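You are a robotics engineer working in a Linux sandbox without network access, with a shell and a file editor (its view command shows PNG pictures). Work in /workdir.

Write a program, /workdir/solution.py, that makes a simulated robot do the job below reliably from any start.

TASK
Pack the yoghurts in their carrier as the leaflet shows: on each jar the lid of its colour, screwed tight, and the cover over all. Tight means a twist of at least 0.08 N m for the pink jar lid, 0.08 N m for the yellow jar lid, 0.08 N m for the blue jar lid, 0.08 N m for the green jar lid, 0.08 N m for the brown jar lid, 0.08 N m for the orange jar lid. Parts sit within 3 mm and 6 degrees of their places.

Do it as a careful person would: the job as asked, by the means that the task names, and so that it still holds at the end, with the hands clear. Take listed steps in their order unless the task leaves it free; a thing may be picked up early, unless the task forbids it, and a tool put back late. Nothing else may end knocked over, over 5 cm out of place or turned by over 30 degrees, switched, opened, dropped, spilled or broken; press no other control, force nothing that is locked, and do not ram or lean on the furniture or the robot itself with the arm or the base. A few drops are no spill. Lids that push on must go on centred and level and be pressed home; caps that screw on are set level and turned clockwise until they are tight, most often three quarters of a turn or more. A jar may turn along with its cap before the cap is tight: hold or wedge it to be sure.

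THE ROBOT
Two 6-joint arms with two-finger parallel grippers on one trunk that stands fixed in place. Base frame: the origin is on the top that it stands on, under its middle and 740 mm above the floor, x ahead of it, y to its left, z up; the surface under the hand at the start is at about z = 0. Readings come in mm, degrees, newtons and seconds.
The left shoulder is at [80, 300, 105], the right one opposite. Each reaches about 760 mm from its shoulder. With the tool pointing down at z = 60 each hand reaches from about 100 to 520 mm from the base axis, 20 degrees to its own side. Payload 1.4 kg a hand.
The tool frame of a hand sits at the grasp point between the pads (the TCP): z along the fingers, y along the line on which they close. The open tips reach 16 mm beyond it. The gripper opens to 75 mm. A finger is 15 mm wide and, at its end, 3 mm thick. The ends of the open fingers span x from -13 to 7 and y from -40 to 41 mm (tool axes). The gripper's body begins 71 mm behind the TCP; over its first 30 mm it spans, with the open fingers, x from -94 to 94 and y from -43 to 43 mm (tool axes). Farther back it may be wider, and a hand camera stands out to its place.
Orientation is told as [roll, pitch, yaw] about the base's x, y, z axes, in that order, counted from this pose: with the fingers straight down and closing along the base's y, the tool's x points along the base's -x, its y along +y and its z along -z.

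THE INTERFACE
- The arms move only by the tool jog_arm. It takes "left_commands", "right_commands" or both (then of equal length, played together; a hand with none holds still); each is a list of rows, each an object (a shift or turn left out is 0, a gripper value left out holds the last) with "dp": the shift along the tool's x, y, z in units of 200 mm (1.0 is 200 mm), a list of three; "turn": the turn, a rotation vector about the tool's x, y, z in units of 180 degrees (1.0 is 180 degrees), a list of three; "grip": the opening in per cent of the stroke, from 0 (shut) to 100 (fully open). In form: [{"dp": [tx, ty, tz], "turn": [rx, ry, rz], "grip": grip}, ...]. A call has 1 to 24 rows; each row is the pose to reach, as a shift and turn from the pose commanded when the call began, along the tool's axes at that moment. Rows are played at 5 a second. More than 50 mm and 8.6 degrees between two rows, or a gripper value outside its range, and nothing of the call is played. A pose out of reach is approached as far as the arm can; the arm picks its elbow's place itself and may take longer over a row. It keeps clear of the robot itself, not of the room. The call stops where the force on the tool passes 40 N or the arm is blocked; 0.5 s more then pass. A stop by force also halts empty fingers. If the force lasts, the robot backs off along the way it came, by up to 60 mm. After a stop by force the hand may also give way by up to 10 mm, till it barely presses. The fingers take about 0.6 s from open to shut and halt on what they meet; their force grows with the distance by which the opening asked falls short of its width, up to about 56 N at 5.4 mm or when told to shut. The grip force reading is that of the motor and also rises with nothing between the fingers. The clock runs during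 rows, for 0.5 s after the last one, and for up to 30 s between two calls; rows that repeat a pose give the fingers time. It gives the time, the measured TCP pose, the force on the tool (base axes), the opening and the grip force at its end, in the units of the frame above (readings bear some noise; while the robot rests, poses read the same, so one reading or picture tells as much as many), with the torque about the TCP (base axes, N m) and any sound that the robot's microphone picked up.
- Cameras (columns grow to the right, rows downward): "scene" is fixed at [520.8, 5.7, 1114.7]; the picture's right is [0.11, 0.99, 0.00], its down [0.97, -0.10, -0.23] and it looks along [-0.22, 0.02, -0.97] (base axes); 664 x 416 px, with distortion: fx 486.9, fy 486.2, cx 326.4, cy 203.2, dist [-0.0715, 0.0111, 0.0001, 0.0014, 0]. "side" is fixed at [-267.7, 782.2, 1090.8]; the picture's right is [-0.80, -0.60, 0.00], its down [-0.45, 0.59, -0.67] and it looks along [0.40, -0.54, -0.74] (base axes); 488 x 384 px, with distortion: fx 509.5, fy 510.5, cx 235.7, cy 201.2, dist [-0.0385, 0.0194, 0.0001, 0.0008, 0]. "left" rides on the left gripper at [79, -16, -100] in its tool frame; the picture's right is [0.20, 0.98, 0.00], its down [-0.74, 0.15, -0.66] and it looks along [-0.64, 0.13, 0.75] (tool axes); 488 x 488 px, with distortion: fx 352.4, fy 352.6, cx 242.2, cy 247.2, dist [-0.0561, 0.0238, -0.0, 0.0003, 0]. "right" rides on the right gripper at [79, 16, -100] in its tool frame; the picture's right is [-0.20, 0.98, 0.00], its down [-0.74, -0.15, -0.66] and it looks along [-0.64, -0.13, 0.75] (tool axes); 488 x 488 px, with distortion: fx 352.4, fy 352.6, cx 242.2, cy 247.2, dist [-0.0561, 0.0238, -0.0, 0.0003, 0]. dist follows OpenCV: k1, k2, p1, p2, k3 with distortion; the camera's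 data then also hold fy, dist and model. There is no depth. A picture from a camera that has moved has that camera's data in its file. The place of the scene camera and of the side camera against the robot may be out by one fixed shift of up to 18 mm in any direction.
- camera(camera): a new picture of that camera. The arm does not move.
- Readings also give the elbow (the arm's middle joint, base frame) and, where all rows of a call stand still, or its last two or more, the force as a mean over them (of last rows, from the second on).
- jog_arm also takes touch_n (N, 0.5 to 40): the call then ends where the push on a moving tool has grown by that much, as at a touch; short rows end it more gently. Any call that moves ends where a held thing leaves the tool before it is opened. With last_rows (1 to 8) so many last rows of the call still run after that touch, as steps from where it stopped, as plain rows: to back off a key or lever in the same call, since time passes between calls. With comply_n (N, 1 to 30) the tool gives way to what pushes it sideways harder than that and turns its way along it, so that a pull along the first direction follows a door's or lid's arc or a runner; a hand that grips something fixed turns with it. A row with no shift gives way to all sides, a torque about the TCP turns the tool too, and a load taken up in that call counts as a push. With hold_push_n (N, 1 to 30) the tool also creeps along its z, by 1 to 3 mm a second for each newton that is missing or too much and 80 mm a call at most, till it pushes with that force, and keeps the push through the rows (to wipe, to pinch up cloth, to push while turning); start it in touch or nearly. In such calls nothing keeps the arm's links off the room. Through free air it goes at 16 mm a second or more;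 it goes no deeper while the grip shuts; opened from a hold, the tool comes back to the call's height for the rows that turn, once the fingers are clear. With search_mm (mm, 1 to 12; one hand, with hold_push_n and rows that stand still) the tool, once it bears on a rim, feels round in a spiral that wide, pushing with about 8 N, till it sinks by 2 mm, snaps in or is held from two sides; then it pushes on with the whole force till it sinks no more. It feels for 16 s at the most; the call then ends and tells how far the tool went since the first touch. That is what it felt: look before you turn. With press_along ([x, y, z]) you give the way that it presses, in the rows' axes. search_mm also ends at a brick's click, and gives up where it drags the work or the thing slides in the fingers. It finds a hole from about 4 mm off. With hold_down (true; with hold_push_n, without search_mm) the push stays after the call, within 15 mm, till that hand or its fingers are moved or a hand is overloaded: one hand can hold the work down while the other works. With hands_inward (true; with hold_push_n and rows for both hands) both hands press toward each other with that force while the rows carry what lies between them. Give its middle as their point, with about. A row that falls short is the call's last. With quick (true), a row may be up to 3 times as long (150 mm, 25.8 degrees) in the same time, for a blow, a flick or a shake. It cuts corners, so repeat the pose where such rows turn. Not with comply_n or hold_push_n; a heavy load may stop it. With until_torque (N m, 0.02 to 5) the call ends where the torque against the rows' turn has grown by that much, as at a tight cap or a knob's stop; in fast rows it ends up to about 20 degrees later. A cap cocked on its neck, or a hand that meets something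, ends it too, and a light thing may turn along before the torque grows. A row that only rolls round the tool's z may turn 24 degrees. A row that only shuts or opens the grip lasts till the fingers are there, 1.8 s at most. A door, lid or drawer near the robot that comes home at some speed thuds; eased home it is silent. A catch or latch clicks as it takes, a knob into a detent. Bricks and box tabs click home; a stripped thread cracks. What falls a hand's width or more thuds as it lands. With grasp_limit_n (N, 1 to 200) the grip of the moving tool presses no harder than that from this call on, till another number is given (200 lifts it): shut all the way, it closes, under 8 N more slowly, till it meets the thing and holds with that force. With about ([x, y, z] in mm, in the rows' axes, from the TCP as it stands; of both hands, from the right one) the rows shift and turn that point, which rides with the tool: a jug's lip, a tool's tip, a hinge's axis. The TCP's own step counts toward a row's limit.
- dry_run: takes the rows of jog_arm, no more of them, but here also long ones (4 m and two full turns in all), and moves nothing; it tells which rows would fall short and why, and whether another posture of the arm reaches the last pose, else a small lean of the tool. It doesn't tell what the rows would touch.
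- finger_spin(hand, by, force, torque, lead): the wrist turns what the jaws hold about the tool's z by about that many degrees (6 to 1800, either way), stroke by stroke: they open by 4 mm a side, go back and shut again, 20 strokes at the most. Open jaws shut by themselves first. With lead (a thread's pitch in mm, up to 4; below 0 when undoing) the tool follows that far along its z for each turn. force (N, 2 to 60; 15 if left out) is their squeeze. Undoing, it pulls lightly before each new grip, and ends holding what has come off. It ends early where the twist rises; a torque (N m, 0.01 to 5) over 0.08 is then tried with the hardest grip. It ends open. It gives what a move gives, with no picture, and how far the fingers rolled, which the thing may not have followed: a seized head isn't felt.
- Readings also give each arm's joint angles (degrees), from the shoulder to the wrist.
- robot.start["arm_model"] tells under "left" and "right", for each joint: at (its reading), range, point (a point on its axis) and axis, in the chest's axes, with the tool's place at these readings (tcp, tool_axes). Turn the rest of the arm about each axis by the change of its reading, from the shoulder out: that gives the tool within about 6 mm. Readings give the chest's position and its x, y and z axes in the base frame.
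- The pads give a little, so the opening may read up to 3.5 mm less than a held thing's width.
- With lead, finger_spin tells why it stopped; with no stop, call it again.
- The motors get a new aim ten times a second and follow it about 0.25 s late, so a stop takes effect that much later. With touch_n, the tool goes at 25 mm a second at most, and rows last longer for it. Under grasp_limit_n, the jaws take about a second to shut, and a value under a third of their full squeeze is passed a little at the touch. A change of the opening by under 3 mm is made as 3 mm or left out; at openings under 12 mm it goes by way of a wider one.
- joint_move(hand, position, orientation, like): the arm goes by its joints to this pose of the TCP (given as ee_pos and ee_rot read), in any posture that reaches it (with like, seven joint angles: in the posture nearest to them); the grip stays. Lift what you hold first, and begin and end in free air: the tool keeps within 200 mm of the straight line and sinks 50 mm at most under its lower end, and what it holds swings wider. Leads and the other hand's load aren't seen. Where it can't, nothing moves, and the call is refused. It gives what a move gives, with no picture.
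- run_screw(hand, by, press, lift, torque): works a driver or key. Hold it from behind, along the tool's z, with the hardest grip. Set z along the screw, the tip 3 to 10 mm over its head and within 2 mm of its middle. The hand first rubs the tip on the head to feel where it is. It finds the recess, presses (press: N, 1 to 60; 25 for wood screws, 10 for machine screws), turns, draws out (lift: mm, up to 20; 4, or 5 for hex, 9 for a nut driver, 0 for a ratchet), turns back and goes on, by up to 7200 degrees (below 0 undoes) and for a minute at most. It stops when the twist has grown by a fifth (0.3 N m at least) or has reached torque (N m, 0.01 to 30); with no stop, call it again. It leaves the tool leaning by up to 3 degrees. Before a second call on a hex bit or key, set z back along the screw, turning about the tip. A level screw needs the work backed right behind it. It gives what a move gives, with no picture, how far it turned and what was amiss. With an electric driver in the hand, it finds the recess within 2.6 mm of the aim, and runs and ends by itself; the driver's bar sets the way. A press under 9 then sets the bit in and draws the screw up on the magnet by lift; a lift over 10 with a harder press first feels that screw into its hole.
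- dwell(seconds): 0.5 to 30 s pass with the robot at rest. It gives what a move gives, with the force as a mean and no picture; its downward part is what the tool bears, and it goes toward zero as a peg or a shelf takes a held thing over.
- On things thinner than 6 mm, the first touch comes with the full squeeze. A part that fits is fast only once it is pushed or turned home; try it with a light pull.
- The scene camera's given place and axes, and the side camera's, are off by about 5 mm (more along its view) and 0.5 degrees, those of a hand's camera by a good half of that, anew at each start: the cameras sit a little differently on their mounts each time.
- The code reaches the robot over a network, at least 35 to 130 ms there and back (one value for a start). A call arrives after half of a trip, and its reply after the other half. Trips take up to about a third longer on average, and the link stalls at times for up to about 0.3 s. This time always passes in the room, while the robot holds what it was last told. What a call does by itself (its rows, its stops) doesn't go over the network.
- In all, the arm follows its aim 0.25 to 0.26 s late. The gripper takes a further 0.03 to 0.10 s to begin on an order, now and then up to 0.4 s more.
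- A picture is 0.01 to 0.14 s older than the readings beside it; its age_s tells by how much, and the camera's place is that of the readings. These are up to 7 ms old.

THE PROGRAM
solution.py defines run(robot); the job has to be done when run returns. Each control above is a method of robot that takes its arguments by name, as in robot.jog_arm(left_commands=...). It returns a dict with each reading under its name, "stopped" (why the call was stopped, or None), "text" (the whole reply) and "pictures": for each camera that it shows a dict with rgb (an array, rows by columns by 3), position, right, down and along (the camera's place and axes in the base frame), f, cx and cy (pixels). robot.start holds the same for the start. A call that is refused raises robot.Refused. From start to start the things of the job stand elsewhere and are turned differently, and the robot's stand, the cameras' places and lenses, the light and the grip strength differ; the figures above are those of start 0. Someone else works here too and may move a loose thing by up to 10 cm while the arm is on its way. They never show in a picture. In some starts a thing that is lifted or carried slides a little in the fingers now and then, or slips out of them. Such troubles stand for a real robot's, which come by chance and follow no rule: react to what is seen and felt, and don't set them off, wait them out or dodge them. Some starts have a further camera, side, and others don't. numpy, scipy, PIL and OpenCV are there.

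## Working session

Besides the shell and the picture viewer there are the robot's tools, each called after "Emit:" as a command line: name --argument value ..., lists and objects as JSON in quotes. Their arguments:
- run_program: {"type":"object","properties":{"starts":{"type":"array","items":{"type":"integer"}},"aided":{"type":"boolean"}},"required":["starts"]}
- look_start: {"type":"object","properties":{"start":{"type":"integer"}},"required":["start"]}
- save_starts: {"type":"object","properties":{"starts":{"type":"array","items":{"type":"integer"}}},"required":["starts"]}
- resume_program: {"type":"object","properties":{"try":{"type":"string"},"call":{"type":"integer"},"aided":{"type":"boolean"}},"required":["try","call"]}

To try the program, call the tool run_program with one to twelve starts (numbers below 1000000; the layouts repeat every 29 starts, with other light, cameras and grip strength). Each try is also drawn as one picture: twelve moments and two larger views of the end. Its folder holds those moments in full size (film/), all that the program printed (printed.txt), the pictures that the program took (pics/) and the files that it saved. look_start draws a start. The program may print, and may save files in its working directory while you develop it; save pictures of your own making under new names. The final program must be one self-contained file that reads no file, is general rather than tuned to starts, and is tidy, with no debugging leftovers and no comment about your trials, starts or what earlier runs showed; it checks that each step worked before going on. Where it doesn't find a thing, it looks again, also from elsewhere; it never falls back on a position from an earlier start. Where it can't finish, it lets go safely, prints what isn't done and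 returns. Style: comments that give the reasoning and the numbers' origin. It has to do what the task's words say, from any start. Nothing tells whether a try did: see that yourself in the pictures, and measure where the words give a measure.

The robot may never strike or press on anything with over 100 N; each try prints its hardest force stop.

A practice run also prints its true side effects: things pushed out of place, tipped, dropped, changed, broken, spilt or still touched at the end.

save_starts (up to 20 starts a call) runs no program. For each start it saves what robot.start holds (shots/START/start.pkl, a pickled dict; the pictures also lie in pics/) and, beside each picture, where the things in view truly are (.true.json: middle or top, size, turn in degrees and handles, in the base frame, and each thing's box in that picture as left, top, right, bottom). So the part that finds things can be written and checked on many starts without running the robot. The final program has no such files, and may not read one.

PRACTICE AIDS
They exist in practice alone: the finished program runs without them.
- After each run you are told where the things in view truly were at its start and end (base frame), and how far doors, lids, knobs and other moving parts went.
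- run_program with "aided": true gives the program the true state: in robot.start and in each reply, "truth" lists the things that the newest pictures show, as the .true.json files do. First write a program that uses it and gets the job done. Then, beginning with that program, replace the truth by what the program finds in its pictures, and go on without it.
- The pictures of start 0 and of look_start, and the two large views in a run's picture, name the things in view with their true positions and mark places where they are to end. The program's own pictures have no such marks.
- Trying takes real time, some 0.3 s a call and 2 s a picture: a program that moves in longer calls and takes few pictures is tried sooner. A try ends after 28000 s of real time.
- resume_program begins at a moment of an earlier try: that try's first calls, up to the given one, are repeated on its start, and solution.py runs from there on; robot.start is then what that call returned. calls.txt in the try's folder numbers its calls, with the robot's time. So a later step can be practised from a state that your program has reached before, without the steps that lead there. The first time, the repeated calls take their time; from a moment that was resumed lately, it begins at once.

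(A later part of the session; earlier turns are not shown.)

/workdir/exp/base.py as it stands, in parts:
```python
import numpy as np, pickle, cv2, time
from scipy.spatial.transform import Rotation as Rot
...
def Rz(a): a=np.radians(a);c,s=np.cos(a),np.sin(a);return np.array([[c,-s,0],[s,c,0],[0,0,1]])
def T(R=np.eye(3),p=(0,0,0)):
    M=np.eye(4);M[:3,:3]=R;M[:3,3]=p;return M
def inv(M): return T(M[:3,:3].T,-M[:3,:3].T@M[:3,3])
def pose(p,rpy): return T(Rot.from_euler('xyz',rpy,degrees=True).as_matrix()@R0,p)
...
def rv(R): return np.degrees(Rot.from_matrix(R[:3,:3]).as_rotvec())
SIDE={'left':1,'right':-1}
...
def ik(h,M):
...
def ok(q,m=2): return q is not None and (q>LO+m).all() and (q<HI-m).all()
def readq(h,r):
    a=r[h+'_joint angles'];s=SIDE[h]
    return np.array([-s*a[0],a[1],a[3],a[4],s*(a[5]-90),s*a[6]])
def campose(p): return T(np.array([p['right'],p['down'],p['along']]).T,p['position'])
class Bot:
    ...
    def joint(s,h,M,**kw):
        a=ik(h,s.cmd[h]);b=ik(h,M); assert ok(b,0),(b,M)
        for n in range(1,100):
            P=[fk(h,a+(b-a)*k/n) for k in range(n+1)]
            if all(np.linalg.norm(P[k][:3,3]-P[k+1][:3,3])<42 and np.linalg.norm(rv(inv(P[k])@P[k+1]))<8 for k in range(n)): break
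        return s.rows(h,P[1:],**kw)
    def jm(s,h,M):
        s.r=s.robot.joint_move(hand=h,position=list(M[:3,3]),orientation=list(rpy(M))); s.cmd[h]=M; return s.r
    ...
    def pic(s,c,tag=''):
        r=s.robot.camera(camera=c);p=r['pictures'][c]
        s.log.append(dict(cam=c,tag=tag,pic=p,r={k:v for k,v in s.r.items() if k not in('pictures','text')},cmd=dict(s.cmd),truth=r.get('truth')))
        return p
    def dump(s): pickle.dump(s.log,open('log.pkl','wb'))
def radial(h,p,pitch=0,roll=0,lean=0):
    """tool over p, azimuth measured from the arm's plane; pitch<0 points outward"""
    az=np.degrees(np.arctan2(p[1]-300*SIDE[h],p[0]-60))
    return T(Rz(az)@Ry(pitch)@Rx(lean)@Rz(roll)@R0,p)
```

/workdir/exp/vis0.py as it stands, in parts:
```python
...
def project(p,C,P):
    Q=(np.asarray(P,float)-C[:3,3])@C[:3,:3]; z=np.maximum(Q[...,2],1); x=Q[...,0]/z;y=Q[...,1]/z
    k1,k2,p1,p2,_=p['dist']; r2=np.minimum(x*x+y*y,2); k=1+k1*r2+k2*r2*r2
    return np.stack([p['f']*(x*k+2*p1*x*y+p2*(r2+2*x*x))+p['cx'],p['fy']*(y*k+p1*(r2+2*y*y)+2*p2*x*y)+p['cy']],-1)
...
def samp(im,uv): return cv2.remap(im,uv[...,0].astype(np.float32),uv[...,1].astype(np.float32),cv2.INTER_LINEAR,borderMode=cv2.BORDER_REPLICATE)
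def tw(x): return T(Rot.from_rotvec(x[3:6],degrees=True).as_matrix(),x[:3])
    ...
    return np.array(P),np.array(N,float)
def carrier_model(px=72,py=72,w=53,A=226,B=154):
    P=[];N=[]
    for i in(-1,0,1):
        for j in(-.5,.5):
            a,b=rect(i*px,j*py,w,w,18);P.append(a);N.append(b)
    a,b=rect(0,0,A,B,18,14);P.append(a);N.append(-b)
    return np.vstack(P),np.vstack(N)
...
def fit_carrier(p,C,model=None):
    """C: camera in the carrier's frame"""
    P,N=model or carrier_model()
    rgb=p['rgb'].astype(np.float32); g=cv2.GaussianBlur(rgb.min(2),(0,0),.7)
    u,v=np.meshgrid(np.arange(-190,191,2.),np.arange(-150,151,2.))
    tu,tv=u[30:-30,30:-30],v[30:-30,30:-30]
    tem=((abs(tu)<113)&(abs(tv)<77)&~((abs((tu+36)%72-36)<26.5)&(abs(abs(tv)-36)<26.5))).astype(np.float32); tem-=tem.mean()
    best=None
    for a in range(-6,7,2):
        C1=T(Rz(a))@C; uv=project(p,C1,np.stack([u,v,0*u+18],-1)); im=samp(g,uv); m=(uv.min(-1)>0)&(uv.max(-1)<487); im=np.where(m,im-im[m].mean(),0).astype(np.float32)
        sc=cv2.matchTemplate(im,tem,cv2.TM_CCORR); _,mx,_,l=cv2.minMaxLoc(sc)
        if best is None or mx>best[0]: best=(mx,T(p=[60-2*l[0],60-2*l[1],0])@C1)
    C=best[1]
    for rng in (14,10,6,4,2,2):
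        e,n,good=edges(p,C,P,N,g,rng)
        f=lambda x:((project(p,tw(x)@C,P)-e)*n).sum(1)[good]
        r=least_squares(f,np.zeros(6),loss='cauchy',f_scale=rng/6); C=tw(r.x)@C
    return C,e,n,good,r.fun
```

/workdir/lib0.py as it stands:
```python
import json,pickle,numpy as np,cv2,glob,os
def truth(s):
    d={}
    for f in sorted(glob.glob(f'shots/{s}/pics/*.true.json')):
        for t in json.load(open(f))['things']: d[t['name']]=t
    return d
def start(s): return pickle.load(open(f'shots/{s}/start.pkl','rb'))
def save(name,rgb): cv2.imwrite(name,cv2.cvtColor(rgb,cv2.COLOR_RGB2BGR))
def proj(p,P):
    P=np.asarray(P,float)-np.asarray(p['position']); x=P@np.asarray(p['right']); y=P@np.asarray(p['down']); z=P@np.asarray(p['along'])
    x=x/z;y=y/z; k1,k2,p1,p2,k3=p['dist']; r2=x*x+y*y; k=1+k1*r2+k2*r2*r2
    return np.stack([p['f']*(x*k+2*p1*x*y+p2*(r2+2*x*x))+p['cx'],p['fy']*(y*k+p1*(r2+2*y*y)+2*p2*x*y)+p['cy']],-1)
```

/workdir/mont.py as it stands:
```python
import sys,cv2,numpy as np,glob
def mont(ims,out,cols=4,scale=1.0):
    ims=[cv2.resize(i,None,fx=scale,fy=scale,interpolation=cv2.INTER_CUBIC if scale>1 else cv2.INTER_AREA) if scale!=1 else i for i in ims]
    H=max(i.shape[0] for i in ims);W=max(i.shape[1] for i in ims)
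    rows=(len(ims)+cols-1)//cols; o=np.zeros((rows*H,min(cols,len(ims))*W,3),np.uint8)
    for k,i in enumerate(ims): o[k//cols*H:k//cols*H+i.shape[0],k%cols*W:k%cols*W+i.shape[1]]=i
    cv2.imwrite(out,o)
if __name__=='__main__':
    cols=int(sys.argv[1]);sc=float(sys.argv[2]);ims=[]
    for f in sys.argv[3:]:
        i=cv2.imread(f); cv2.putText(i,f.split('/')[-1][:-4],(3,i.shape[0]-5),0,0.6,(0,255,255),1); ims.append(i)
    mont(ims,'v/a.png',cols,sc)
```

View /workdir/v/a.png

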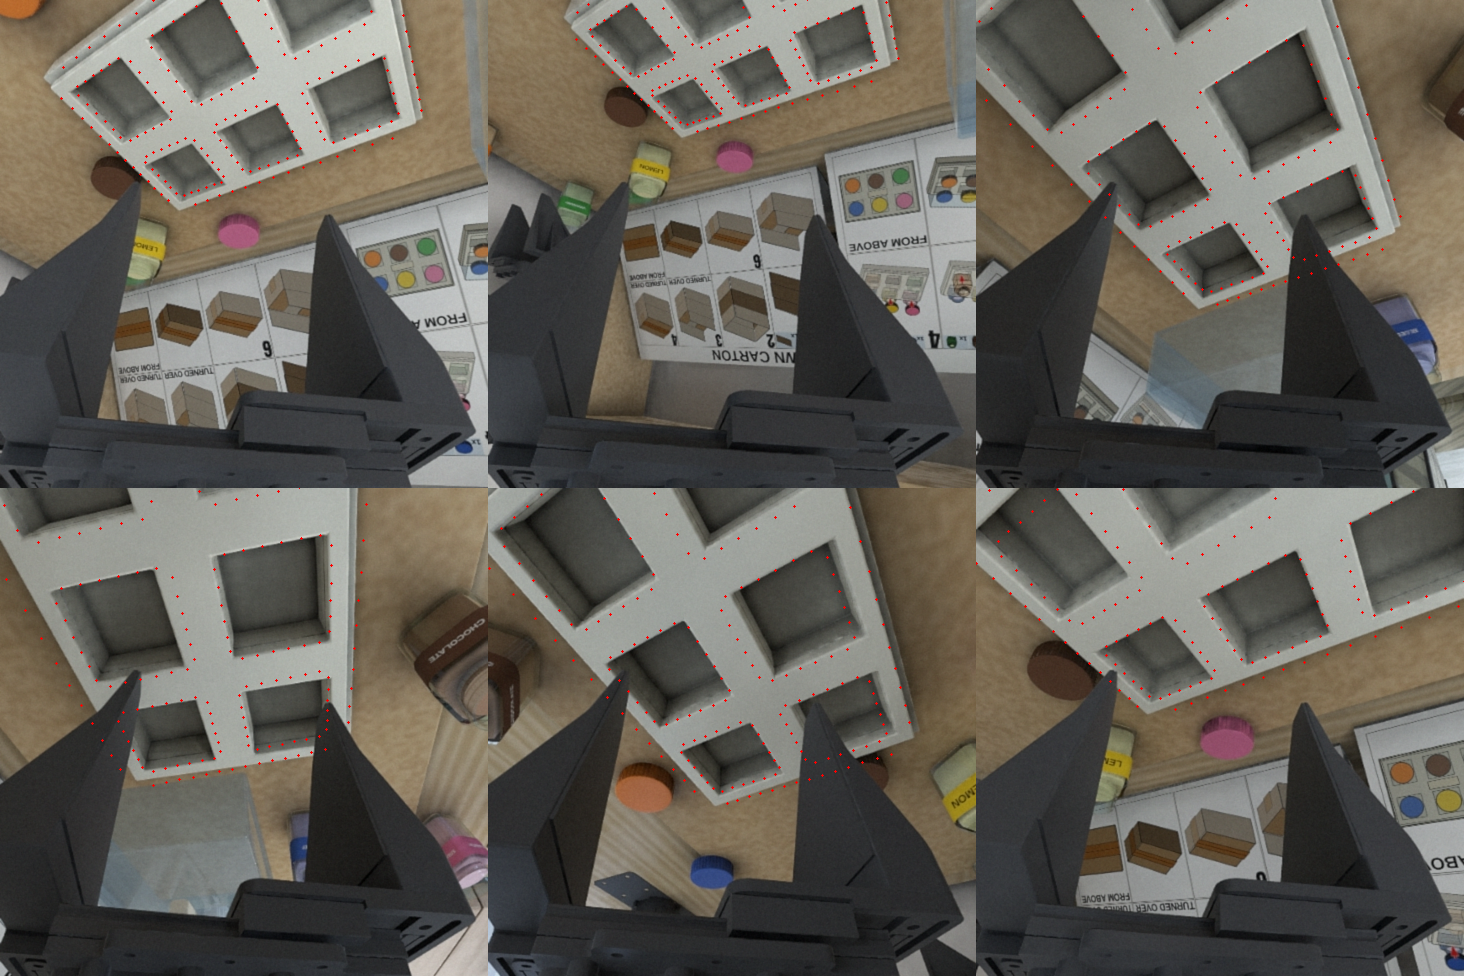

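```bash
cd /workdir; cat > t1.py <<'E'
exec(open('exp/base.py').read());exec(open('exp/vis0.py').read())
from mont import mont
dims=np.array([76,78,53,228,156.])
for it in range(3):
 ims=[];data=[]
 for run in ('004_start0','004_start16'):
  for L in pickle.load(open(f'runs/{run}/log.pkl','rb')):
    p=L['pic'];h=L['cam'];Tc=T(Rz(-90),[362,26,30]);Cr=campose(p)
    C,e,n,good,res=fit_carrier(p,inv(Tc)@Cr,carrier_model(*dims));Cw=Tc@C; data.append((p,C,e,n,good))
    M=pose(L['r'][h+'_ee_pos'],L['r'][h+'_ee_rot']);Mt=Cw@inv(Cr)@M
    q=ik(h,M);qt=ik(h,Mt)
    if it==2: print(h,q.round(0),'dp',Mt[:3,3]-M[:3,3],'dr',rv(Mt@inv(M)),'tool',rv(inv(M)@Mt),good.sum(),np.median(abs(res)).round(2))
    im=p['rgb'][...,::-1].copy()
    for a in project(p,C,carrier_model(*dims)[0]): cv2.circle(im,tuple(a.round().astype(int)),1,(0,0,255),-1)
    ims.append(im)
 def f(x):
    P,N=carrier_model(76,*x[:4]);o=[]
    for k,(p,C,e,n,good) in enumerate(data): o.append(((project(p,tw(x[4+6*k:10+6*k])@C,P)-e)*n).sum(1)[good])
    return np.concatenate(o)
 r=least_squares(f,np.r_[dims[1:],np.zeros(6*len(data))],loss='cauchy',f_scale=.3);print(r.x[:4],np.median(abs(r.fun)));dims[1:]=r.x[:4]
u,v=np.meshgrid(np.arange(-130,130,.25),np.arange(-95,95,.25))
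p,C=data[6][:2]; a=samp(p['rgb'],project(p,C,np.stack([u,-v,0*u+18],-1)))[...,::-1]
cv2.imwrite('v/a.png',a)
E
python3 t1.py
```

```text
[ 79.19  52.38 224.48 153.15] 0.20580673008601033
[ 79.88  52.26 223.99 151.81] 0.1490544429833732
left [-42.  20.  63.  82.  -0.   0.] dp [-3.55  6.4   1.99] dr [0.84 0.87 0.99] tool [-0.3   1.21 -0.94] 172 0.1
left [-42.   3.  71.  78.   0.   0.] dp [-4.36  6.41  0.8 ] dr [0.66 0.84 0.8 ] tool [-0.31  1.07 -0.74] 143 0.1
left [-36.  31.  65.  83.   0.  83.] dp [-4.31  0.71  3.66] dr [0.58 1.01 0.99] tool [-1.14  0.25 -0.99] 143 0.18
left [-36.  24.  77.  80.  -0. 103.] dp [-1.65 -1.06  0.48] dr [1.84 1.16 1.09] tool [-1.78 -1.24 -1.1 ] 122 0.58
left [-48.  32.  65.  83.  -0. -84.] dp [3.96 5.14 1.93] dr [0.68 0.24 1.41] tool [ 0.63  0.34 -1.41] 151 0.25
left [-42.  35.  57.  73.  -0.  -0.] dp [-3.05  7.05  1.38] dr [0.91 0.88 0.69] tool [-0.25  1.27 -0.65] 117 0.11
left [-42.  26.  72.  82.  -0.  -0.] dp [-1.56  4.96  3.44] dr [0.91 0.59 1.01] tool [-0.28  1.05 -1.01] 171 0.16
right [47. 11. 61. 79. -0. -0.] dp [-1.01  2.91 -3.96] dr [-0.44  0.52  3.57] tool [-1.75  0.68 -3.12] 133 0.11
right [ 53.  32.  64.  83.   0. 104.] dp [-4.33 -0.97 -7.55] dr [0.34 2.17 2.57] tool [-0.54 -2.16 -2.55] 137 0.23
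right [47. 50. 30. 85. -0.  0.] dp [-0.35  2.02 -6.31] dr [-0.01  1.21  3.46] tool [-1.75  0.82 -3.11] 113 0.17
left [-42.  20.  63.  82.  -0.   0.] dp [ 6.23  2.5  -5.95] dr [ 3.41  0.56 -1.09] tool [-1.81  2.69  1.61] 165 0.1
left [-43.   3.  72.  77.   0.   0.] dp [ 6.5   1.59 -7.2 ] dr [ 3.46  0.45 -0.84] tool [-1.61  2.65  1.81] 145 0.09
left [-37.  32.  65.  83.   0.  84.] dp [ 4.68  7.66 -7.57] dr [ 3.29  0.9  -1.6 ] tool [-2.89 -1.8   1.62] 137 0.19
left [-36.  24.  78.  79.   0. 103.] dp [  6.3    8.56 -10.02] dr [ 4.28  1.34 -1.47] tool [-2.89 -3.44  1.45] 121 0.52
left [-48.  31.  66.  83.   0. -83.] dp [ 2.77  4.52 -5.35] dr [ 3.31  0.4  -1.24] tool [2.5  2.21 1.24] 153 0.18
left [-42.  35.  58.  73.  -0.  -0.] dp [ 5.2   1.95 -6.72] dr [ 3.45  0.54 -1.25] tool [-1.78  2.73  1.76] 105 0.12
left [-42.  25.  73.  82.  -0.   0.] dp [ 6.31  2.63 -4.34] dr [ 3.05  0.61 -1.65] tool [-1.84  2.51  1.64] 168 0.13
right [47. 11. 62. 79.  0.  0.] dp [-8.51 10.79  5.14] dr [ 2.73 -2.23 -0.19] tool [-0.09 -3.52  0.25] 108 0.08
right [ 53.  32.  64.  83.  -0. 104.] dp [-6.29 10.18  0.67] dr [ 2.55 -2.66 -0.86] tool [3.39 1.44 0.86] 147 0.28
right [47. 50. 29. 85.  0.  0.] dp [-8.94  8.76 -0.71] dr [ 2.52 -2.37 -0.22] tool [ 0.1  -3.46  0.2 ] 105 0.14
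[ 79.89  52.23 224.01 151.77] 0.14686785575897948
```

```bash
cd /workdir; cat > t2.py <<'E'
from lib0 import *
from mont import mont
def line(im,p,A,B,col,k):
    uv=(proj(p,np.linspace(A,B,30))+.5)*k-.5; cv2.polylines(im,[uv.round().astype(np.int32)],False,col,1)
ims=[]
for s,c in((0,'scene'),(4,'scene'),(4,'side'),(5,'side')):
    p=start(s)['pictures'][c];k=1.5 if c=='scene' else 1.7
    im=cv2.resize(p['rgb'][...,::-1],None,fx=k,fy=k,interpolation=cv2.INTER_CUBIC).copy()
    line(im,p,[605,-450,0],[605,470,0],(0,0,255),k)
    line(im,p,[-80,-460,0],[800,-460,0],(0,255,0),k)
    line(im,p,[-80,480,0],[800,480,0],(0,255,0),k)
    line(im,p,[-80,-460,0],[-80,480,0],(0,255,0),k)
    line(im,p,[620,-460,400],[620,480,400],(255,0,0),k)
    line(im,p,[620,-460,450],[620,480,450],(255,0,255),k)
    line(im,p,[0,0,0],[0,0,600],(0,255,255),k)
    ims.append(im)
mont(ims,'v/a.png',2)
E
python3 t2.py
```

```text
(no output)
```

View /workdir/v/a.png

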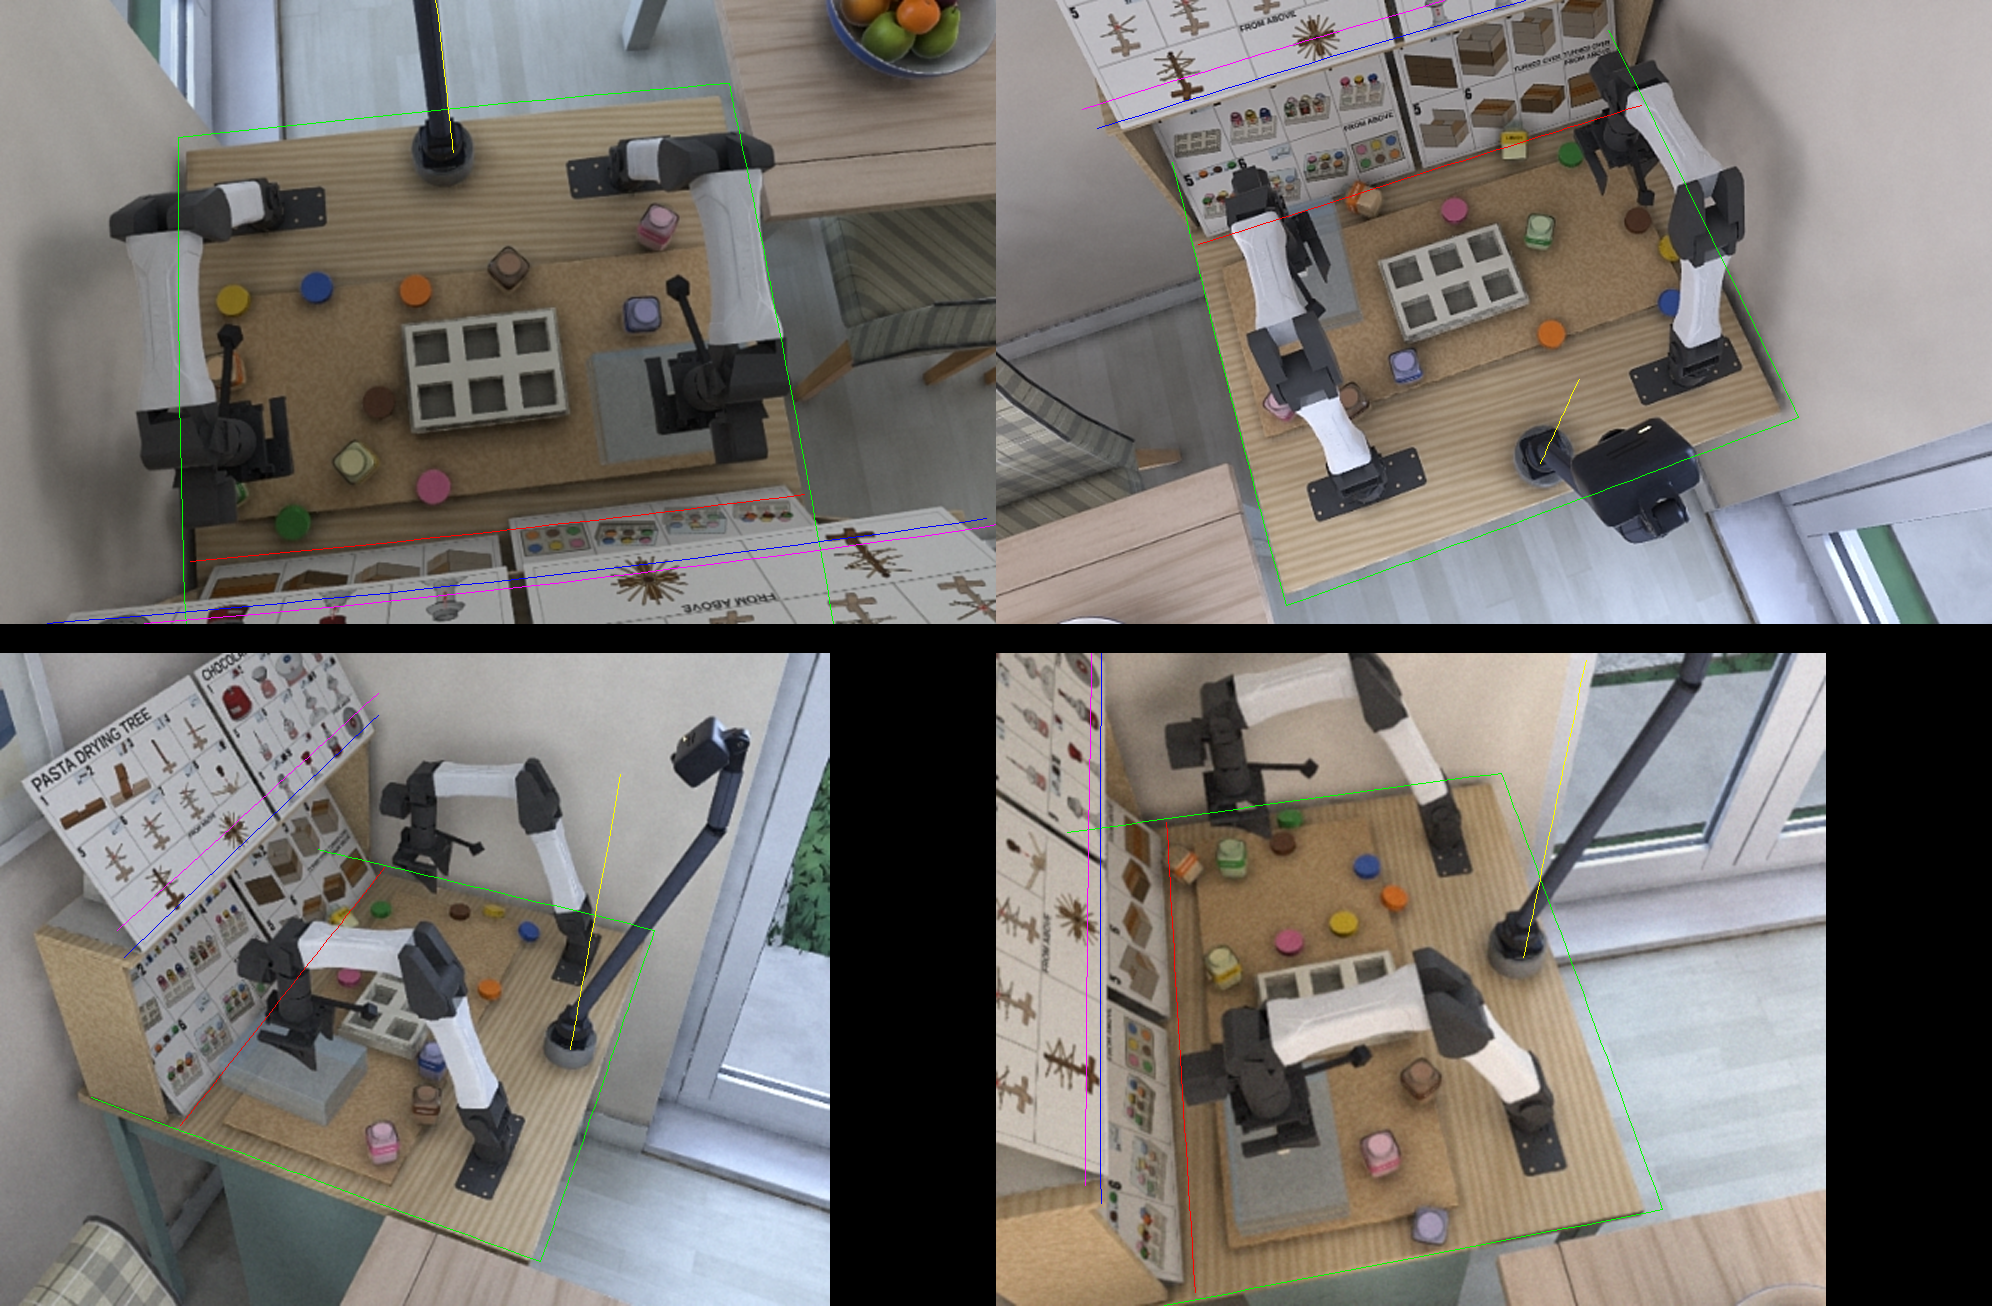

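```bash
cd /workdir; cat >> exp/base.py <<'E'
import builtins
_LOG=[]
def print(*a):
    s=' '.join(str(x) for x in a)
    if os.environ.get('PWD','').endswith('workdir') and os.path.exists('lib0.py'): builtins.print(s)
    else: open('log.txt','a').write(s+'\n')
def aim(h,target,dist,pitch,roll=0,lean=0,off=(0,0)):
    """tool pose whose TCP stands dist behind target along the tool's z"""
    M=radial(h,np.asarray(target,float),pitch,roll,lean); return M@T(p=[off[0],off[1],-dist])
E
sed -i 's/^import numpy as np, pickle, cv2, time/import numpy as np, pickle, cv2, time, os/' exp/base.py
cat > exp/e2.py <<'E'
def run(robot):
    b=Bot(robot); tr={t['name']:t for t in robot.start['truth']}
    c=np.array(tr['yoghurt carrier']['centre'],float); rng=np.random.default_rng(1)
    homes={h:pose([380,296*SIDE[h],190],[0,-15,0]) for h in SIDE}
    for h in SIDE: b.line(h,pose([397,296*SIDE[h],150],[0,-3,0])); b.jm(h,homes[h])
    for h in SIDE:
        n=0;poses=[]
        while len(poses)<14:
            p=c*[1,1,0]+[rng.uniform(-110,60),rng.uniform(-100,100),rng.uniform(120,220)]
            M=radial(h,p,rng.uniform(-25,0),rng.uniform(-110,110),rng.uniform(-20,20)); q=ik(h,M)
            if not ok(q,3): continue
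            cam=M@T(p=[79,-16*SIDE[h],-100]); d=M[:3,:3]@[-.38,.05*SIDE[h],.92]; hit=cam[:3,3]+d*(48-cam[2,3])/d[2]
            if np.linalg.norm(hit[:2]-c[:2])>35 or d[2]>-.75: continue
            poses.append((q[5],M))
        poses.sort(key=lambda a:a[0])
        for _,M in poses: b.joint(h,M); b.pic(h,'carrier')
        b.joint(h,homes[h])
    for h,name in (('left','pink yoghurt jar'),('left','blue yoghurt jar'),('left','brown yoghurt jar'),('left','carrier cover'),('right','green yoghurt jar'),('right','orange yoghurt jar'),('right','yellow yoghurt jar'),('right','green jar lid'),('right','brown jar lid'),('right','yellow jar lid'),('right','pink jar lid')):
        p=np.array(tr[name]['centre'],float)
        for pi in (0,-10,-20,-30,-35):
            M=aim(h,p,95 if 'lid' not in name else 90,pi,off=(-10,0))
            if ok(ik(h,M),3): break
        else: print('no view',name); continue
        up=T(p=[0,0,45])@M
        for pi2 in (pi,pi-10,pi-20):
            up=radial(h,M[:3,3]*[1,1,0]+[0,0,170],pi2)
            if ok(ik(h,up),2): break
        b.joint(h,up); b.joint(h,M); b.pic(h,name); b.joint(h,up)
        if name=='carrier cover': b.joint(h,homes[h])
    b.dump()
E
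cat exp/base.py exp/e2.py > solution.py
```

```text
(no output)
```

Emit:
run_program --starts '[16]' --aided true

```text
start 16: the program ran to its end; ended at 105 s after 107 calls; force stops 0; side effects: none; picture: runs/005_start16/film.png
truly, at the start (base frame, mm): yoghurt carrier middle [362.0, 26.0, 30.0], turned -90.0 degrees; pink yoghurt jar middle [205.0, 202.0, 50.0], turned -118.0 degrees; yellow yoghurt jar middle [540.0, -327.0, 50.0], turned 165.0 degrees; blue yoghurt jar middle [203.0, -2.0, 50.0], turned 109.0 degrees; green yoghurt jar middle [483.0, -151.0, 50.0], turned -65.0 degrees; brown yoghurt jar middle [143.0, 362.0, 25.0], turned 97.0 degrees; orange yoghurt jar middle [586.0, -254.0, 41.0], turned 64.0 degrees; carrier cover middle [442.0, 298.0, 56.0], turned -90.0 degrees; pink jar lid middle [549.0, 27.0, 18.0], turned -119.0 degrees; yellow jar lid middle [247.0, -341.0, 20.0], turned 134.0 degrees; blue jar lid middle [163.0, -93.0, 8.0], turned 37.0 degrees; green jar lid middle [372.0, -244.0, 20.0], turned -90.0 degrees; brown jar lid middle [402.0, -324.0, 20.0], turned -33.0 degrees; orange jar lid middle [247.0, -137.0, 20.0], turned 166.0 degrees; jar board middle [372.0, 26.0, 6.0], turned -90.0 degrees; yoghurt leaflet middle [701.0, 244.0, 133.0], turned -90.0 degrees
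truly, at the end (base frame, mm): yoghurt carrier middle [428.0, 17.0, 30.0], turned -91.0 degrees; pink yoghurt jar middle [205.0, 202.0, 50.0], turned -118.0 degrees; yellow yoghurt jar middle [540.0, -327.0, 50.0], turned 165.0 degrees; blue yoghurt jar middle [203.0, -2.0, 50.0], turned 108.0 degrees; green yoghurt jar middle [483.0, -151.0, 50.0], turned -65.0 degrees; brown yoghurt jar middle [143.0, 362.0, 25.0], turned 97.0 degrees; orange yoghurt jar middle [586.0, -254.0, 41.0], turned 64.0 degrees; carrier cover middle [442.0, 298.0, 56.0], turned -90.0 degrees; pink jar lid middle [549.0, 27.0, 18.0], turned -119.0 degrees; yellow jar lid middle [247.0, -341.0, 20.0], turned 134.0 degrees; blue jar lid middle [163.0, -93.0, 8.0], turned 37.0 degrees; green jar lid middle [372.0, -244.0, 20.0], turned -90.0 degrees; brown jar lid middle [402.0, -324.0, 20.0], turned -33.0 degrees; orange jar lid middle [247.0, -137.0, 20.0], turned 166.0 degrees; jar board middle [372.0, 26.0, 6.0], turned -90.0 degrees; carton leaflet middle [701.0, -192.0, 133.0], turned -90.0 degrees
```

```bash
cd /workdir; cat runs/005_start16/log.txt; python3 - <<'E'
import pickle,cv2
from mont import mont
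L=pickle.load(open('runs/005_start16/log.pkl','rb'))
ims=[]
for l in L:
    if l['tag']!='carrier':
        i=l['pic']['rgb'][...,::-1].copy(); cv2.putText(i,l['tag'],(3,480),0,.6,(0,255,255),1); ims.append(i)
mont(ims,'v/a.png',4)
print([(l['r']['time'],[t['centre'][:2] for t in l['truth'] if t['name']=='yoghurt carrier']) for l in L][:30:2])
E
```

```text
[(8.2, [[362.0, 26.0]]), (11.3, [[362.0, 26.0]]), (14.2, [[362.0, 26.0]]), (17.9, [[362.0, 26.0]]), (21.8, [[362.0, 26.0]]), (25.0, [[364.0, 26.0]]), (28.0, [[428.0, 17.0]]), (34.3, [[428.0, 17.0]]), (37.4, [[428.0, 17.0]]), (40.1, [[428.0, 17.0]]), (42.5, [[428.0, 17.0]]), (45.9, [[428.0, 17.0]]), (49.0, [[428.0, 17.0]]), (52.4, [[428.0, 17.0]]), (61.7, [[428.0, 17.0]])]cat: runs/005_start16/log.txt: No such file or directory
```

View /workdir/v/a.png

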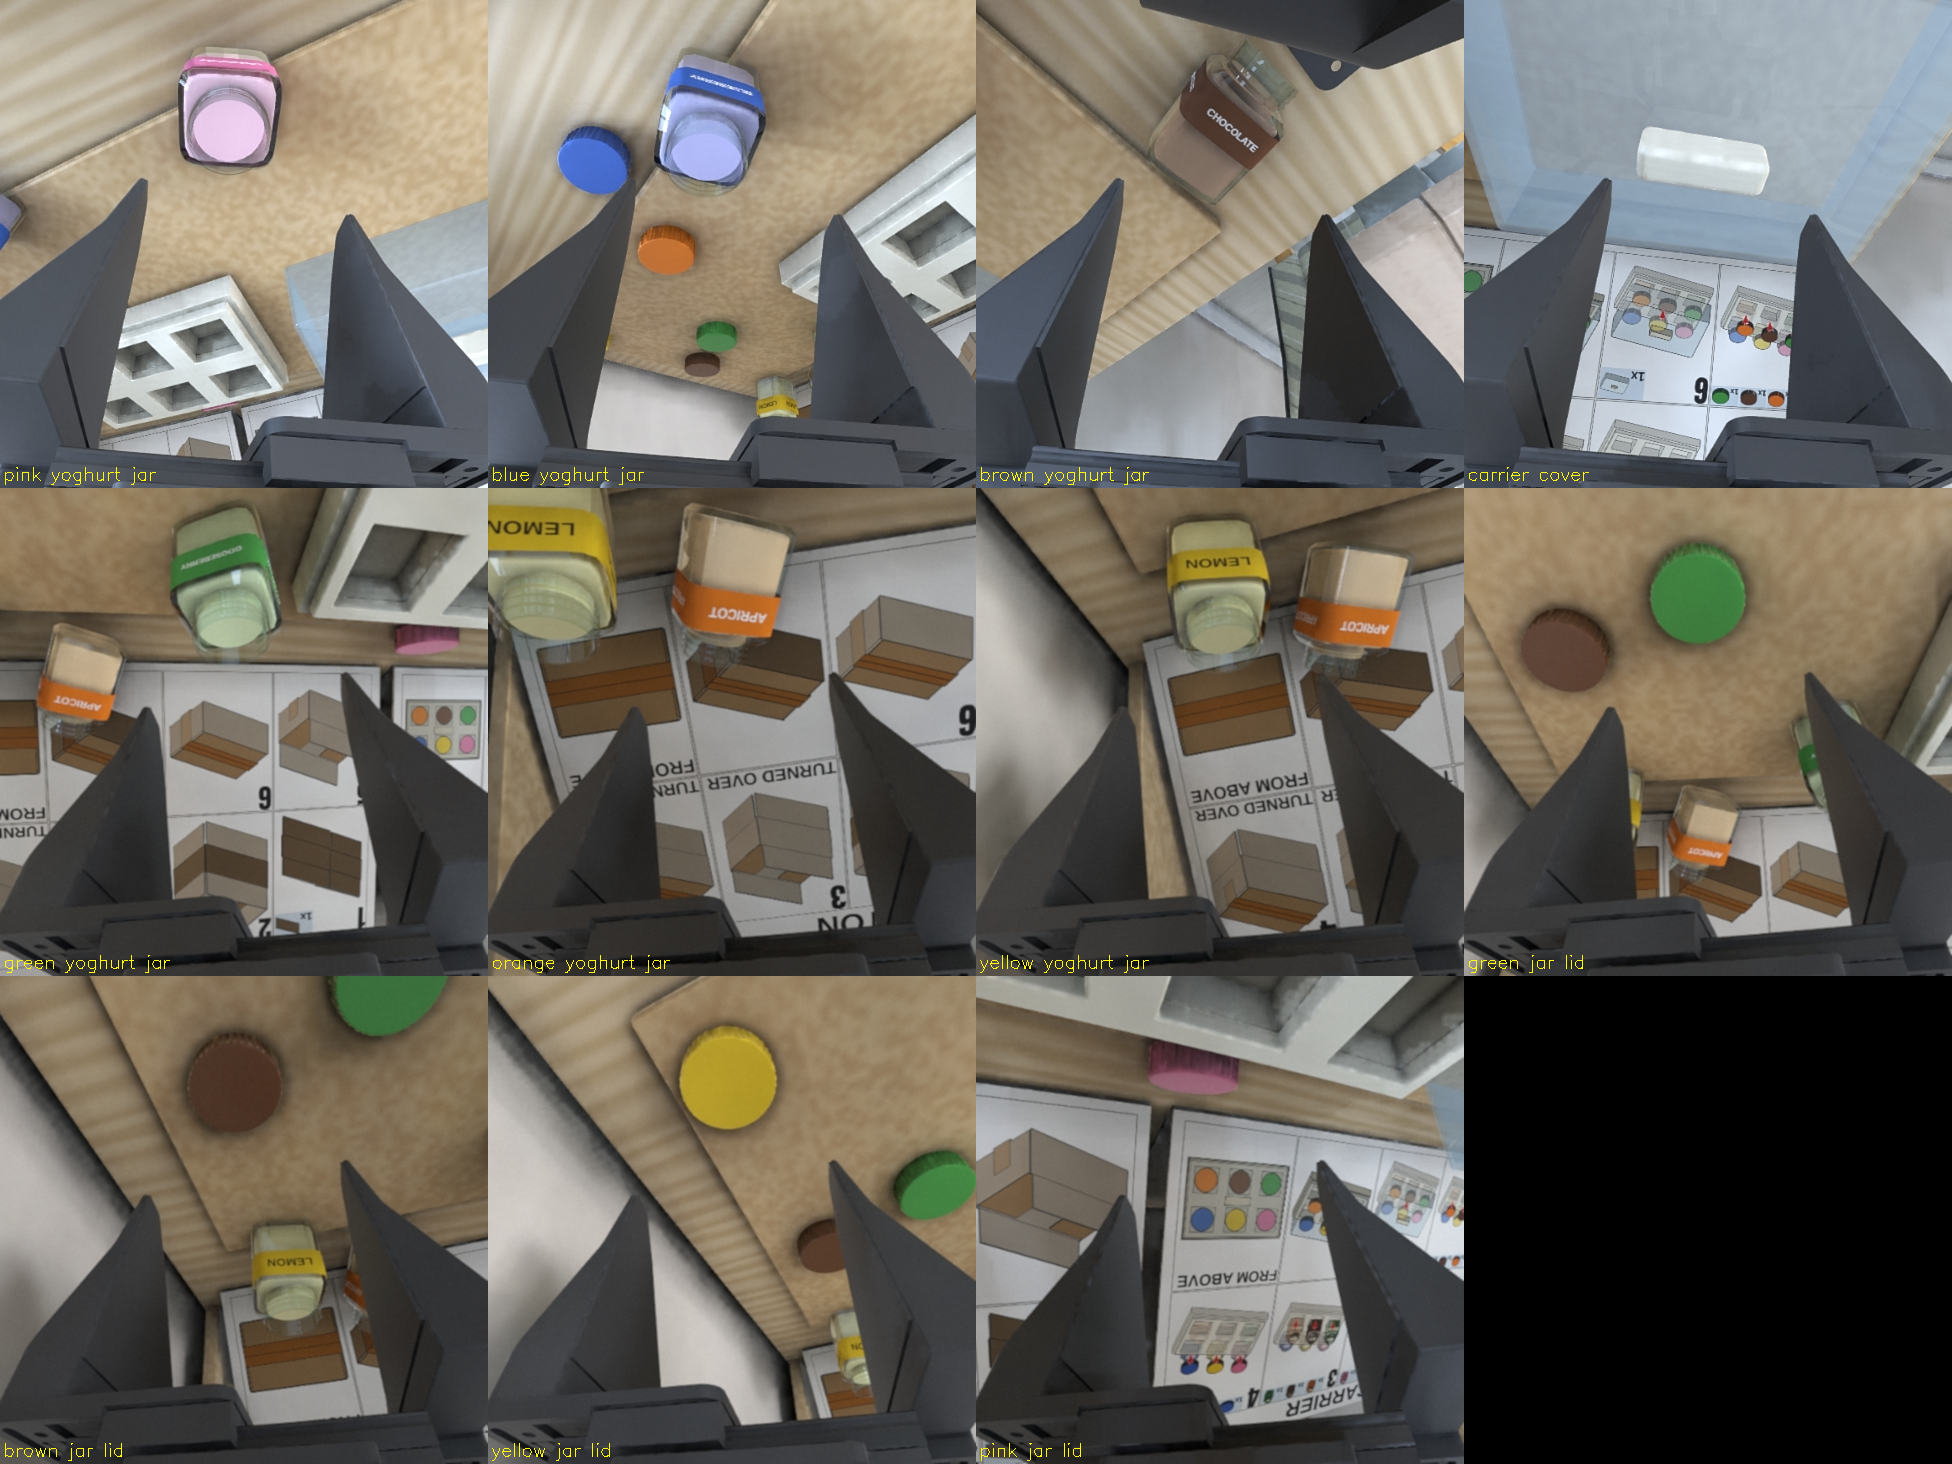

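```bash
cd /workdir; python3 - <<'E'
import pickle,cv2
from mont import mont
L=[l for l in pickle.load(open('runs/005_start16/log.pkl','rb')) if l['tag']!='carrier']
ims=[]
for k,(u,v) in [(0,(230,110)),(1,(222,120)),(2,(243,120)),(4,(226,90)),(5,(245,100)),(6,(242,100))]:
    ims.append(L[k]['pic']['rgb'][v-90:v+90,u-80:u+80,::-1])
mont(ims,'v/a.png',3,3.4)
E
```

```text
(no output)
```

View /workdir/v/a.png

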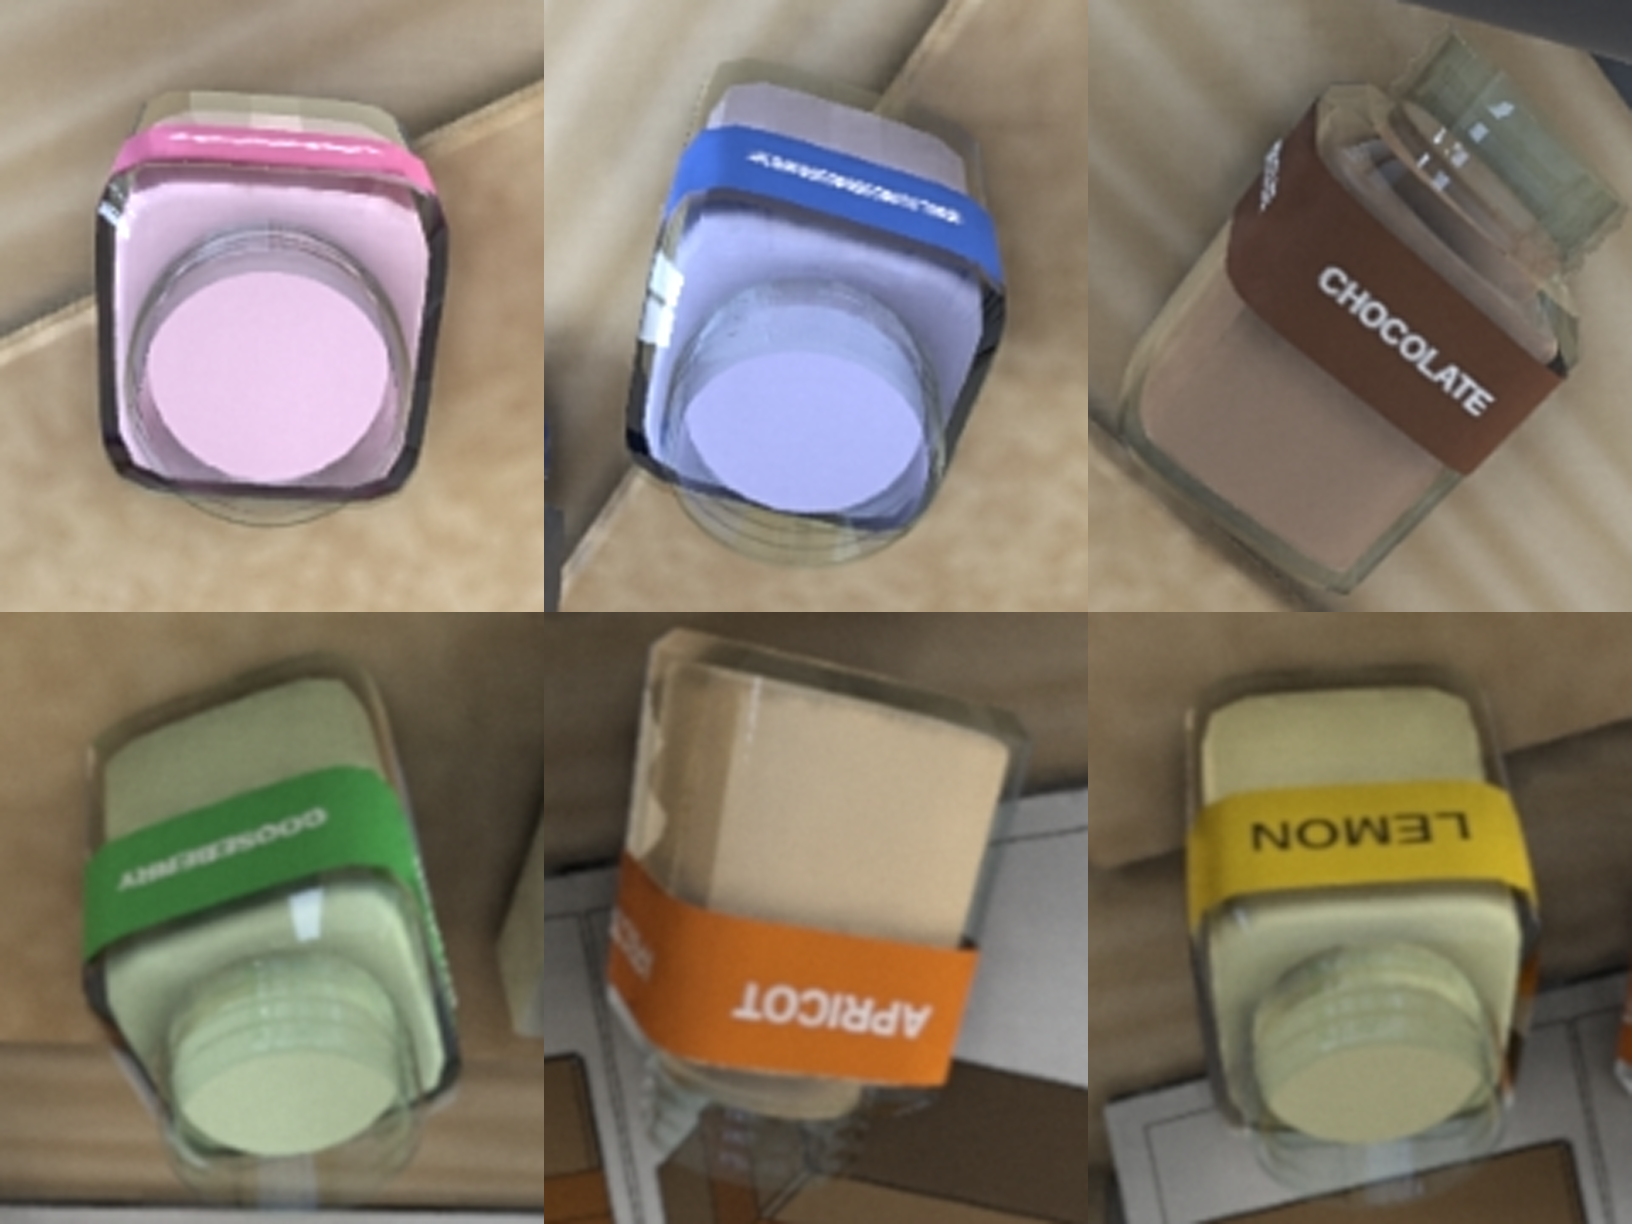

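```bash
cd /workdir; sed -i 's/px=72,py=72,w=53,A=226,B=154/px=76,py=80,w=52.2,A=224,B=152/; s/(abs(tu)<113)&(abs(tv)<77)&~((abs((tu+36)%72-36)<26.5)&(abs(abs(tv)-36)<26.5))/(abs(tu)<112)\&(abs(tv)<76)\&~((abs((tu+38)%76-38)<26)\&(abs(abs(tv)-40)<26))/' exp/vis0.py
cat > t3.py <<'E'
exec(open('exp/base.py').read());exec(open('exp/vis0.py').read())
import sys
D=[]
for L in pickle.load(open(f'runs/{sys.argv[1]}/log.pkl','rb')):
    if L['tag']!='carrier': continue
    t=[t for t in L['truth'] if t['name']=='yoghurt carrier'][0]
    p=L['pic'];h=L['cam'];Tc=T(Rz(t['yaw']),t['centre']);Cr=campose(p)
    C,e,n,good,res=fit_carrier(p,inv(Tc)@Cr);Cw=Tc@C
    M=pose(L['r'][h+'_ee_pos'],L['r'][h+'_ee_rot']);Mt=Cw@inv(Cr)@M
    q=readq(h,L['r'])
    print(h,q.round(0),t['centre'][0],'dp',Mt[:3,3]-M[:3,3],'tool',rv(inv(M)@Mt),good.sum(),np.median(abs(res)).round(2))
    D.append(dict(h=h,q=q,C=C,e=e,n=n,good=good,p=p,Tc=Tc,mount=inv(M)@Cr,med=np.median(abs(res)),M=M))
pickle.dump(D,open('cal.pkl','wb'))
E
python3 t3.py 005_start16
```

```text
left [ -39.   17.   79.   73.  -15. -109.] 362.0 dp [-0.42  3.87 -7.92] tool [3.34 0.97 0.68] 162 0.15
left [-54.  23.  78.  72.   7. -99.] 362.0 dp [ 2.51  5.72 -6.77] tool [3.18 1.49 1.72] 142 0.21
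left [-52.   8.  93.  61.   6. -77.] 362.0 dp [ 2.85  2.35 -7.77] tool [2.56 2.28 2.18] 154 0.13
left [-59.  16.  76.  77.  16. -62.] 362.0 dp [ 6.7   3.83 -6.19] tool [1.8  2.61 2.34] 157 0.18
left [-59.  12.  77.  76.  16. -36.] 362.0 dp [ 6.18  1.95 -5.6 ] tool [0.19 3.09 2.65] 153 0.12
left [-39.   6.  86.  72.  -2.   6.] 362.0 dp [ 6.22  2.39 -6.18] tool [-2.07  2.49  1.72] 188 0.13
left [-52.  13.  78.  76.  13.  22.] 362.0 dp [ 9.04  4.95 -4.72] tool [-2.69  1.75  2.18] 187 0.12
left [-22.  20.  73.  81. -18.  34.] 362.0 dp [ 4.15  1.32 -7.29] tool [-2.99  0.96  0.88] 157 0.14
left [-47.  20.  73.  75.  12.  40.] 362.0 dp [ 8.88  6.61 -5.95] tool [-3.08  0.88  2.1 ] 167 0.14
left [-44.  -1.  84.  77.   3.  40.] 362.0 dp [ 7.67  4.4  -7.1 ] tool [-3.13  0.78  2.  ] 200 0.13
left [-42.  26.  71.  78.  16.  64.] 364.0 dp [ 8.22  6.93 -4.28] tool [-2.92 -0.69  2.46] 118 0.1
left [-25.  12.  81.  79. -14.  68.] 428.0 dp [ 4.3   3.72 -8.85] tool [-3.29 -0.74  1.28] 135 0.1
left [-28.   5.  96.  58. -19.  84.] 428.0 dp [  6.35   4.88 -12.64] tool [-2.91 -1.58  0.78] 177 0.17
left [-38.   4. 102.  56.   5.  95.] 428.0 dp [ 7.2   8.43 -9.94] tool [-2.59 -2.22  1.91] 127 0.15
right [ 40.  10.  80.  76.   4. -72.] 428.0 dp [-6.61 10.41  3.92] tool [-3.61 -1.7   0.28] 194 0.15
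right [ 51.  14.  80.  67.  -6. -51.] 428.0 dp [-7.88 11.25  3.21] tool [-2.67 -2.49  0.99] 179 0.17
right [ 46.  20.  82.  57.  -3. -47.] 428.0 dp [8.25 8.68 7.39] tool [-2.86  0.87  0.79] 126 0.64
right [ 50.  27.  64.  74.  -7. -33.] 428.0 dp [-7.86 10.86  1.29] tool [-1.86 -3.04  1.15] 193 0.17
right [ 40.  22.  69.  70.   6. -32.] 428.0 dp [-6.21  8.34  3.12] tool [-1.74 -3.29  0.17] 192 0.13
right [ 40.  29.  56.  83.   8. -29.] 428.0 dp [-5.6   8.25  1.27] tool [-1.5  -3.4   0.28] 190 0.14
right [ 29.  10.  88.  62.  20. -28.] 428.0 dp [27.36  1.06 -5.08] tool [-5.53  1.43 -1.01] 142 0.94
right [ 39.  27.  57.  82.  15. -10.] 428.0 dp [-5.64  7.81  1.35] tool [-0.37 -3.66 -0.2 ] 195 0.14
right [47. 22. 63. 78. -4. 16.] 428.0 dp [-7.1   9.75  1.74] tool [ 1.1  -3.33  0.99] 186 0.12
right [54. 27. 71. 62. -4. 42.] 428.0 dp [ -8.63 -66.84   2.28] tool [ 2.45 -2.34  0.92] 104 0.27
right [50. 28. 61. 84.  3. 54.] 428.0 dp [-7.66 10.7   0.13] tool [ 3.02 -1.73  0.49] 131 0.18
right [48. 28. 66. 74.  6. 74.] 428.0 dp [-6.38 10.11  2.95] tool [ 3.34 -0.42  0.17] 115 0.12
right [ 65.  25.  80.  60. -22.  91.] 428.0 dp [-9.24  9.35  2.61] tool [2.91 0.25 1.92] 81 0.22
right [ 40.   6.  94.  62.  15. 109.] 428.0 dp [-4.28  8.26  7.37] tool [ 3.15  1.46 -0.41] 112 0.22
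```

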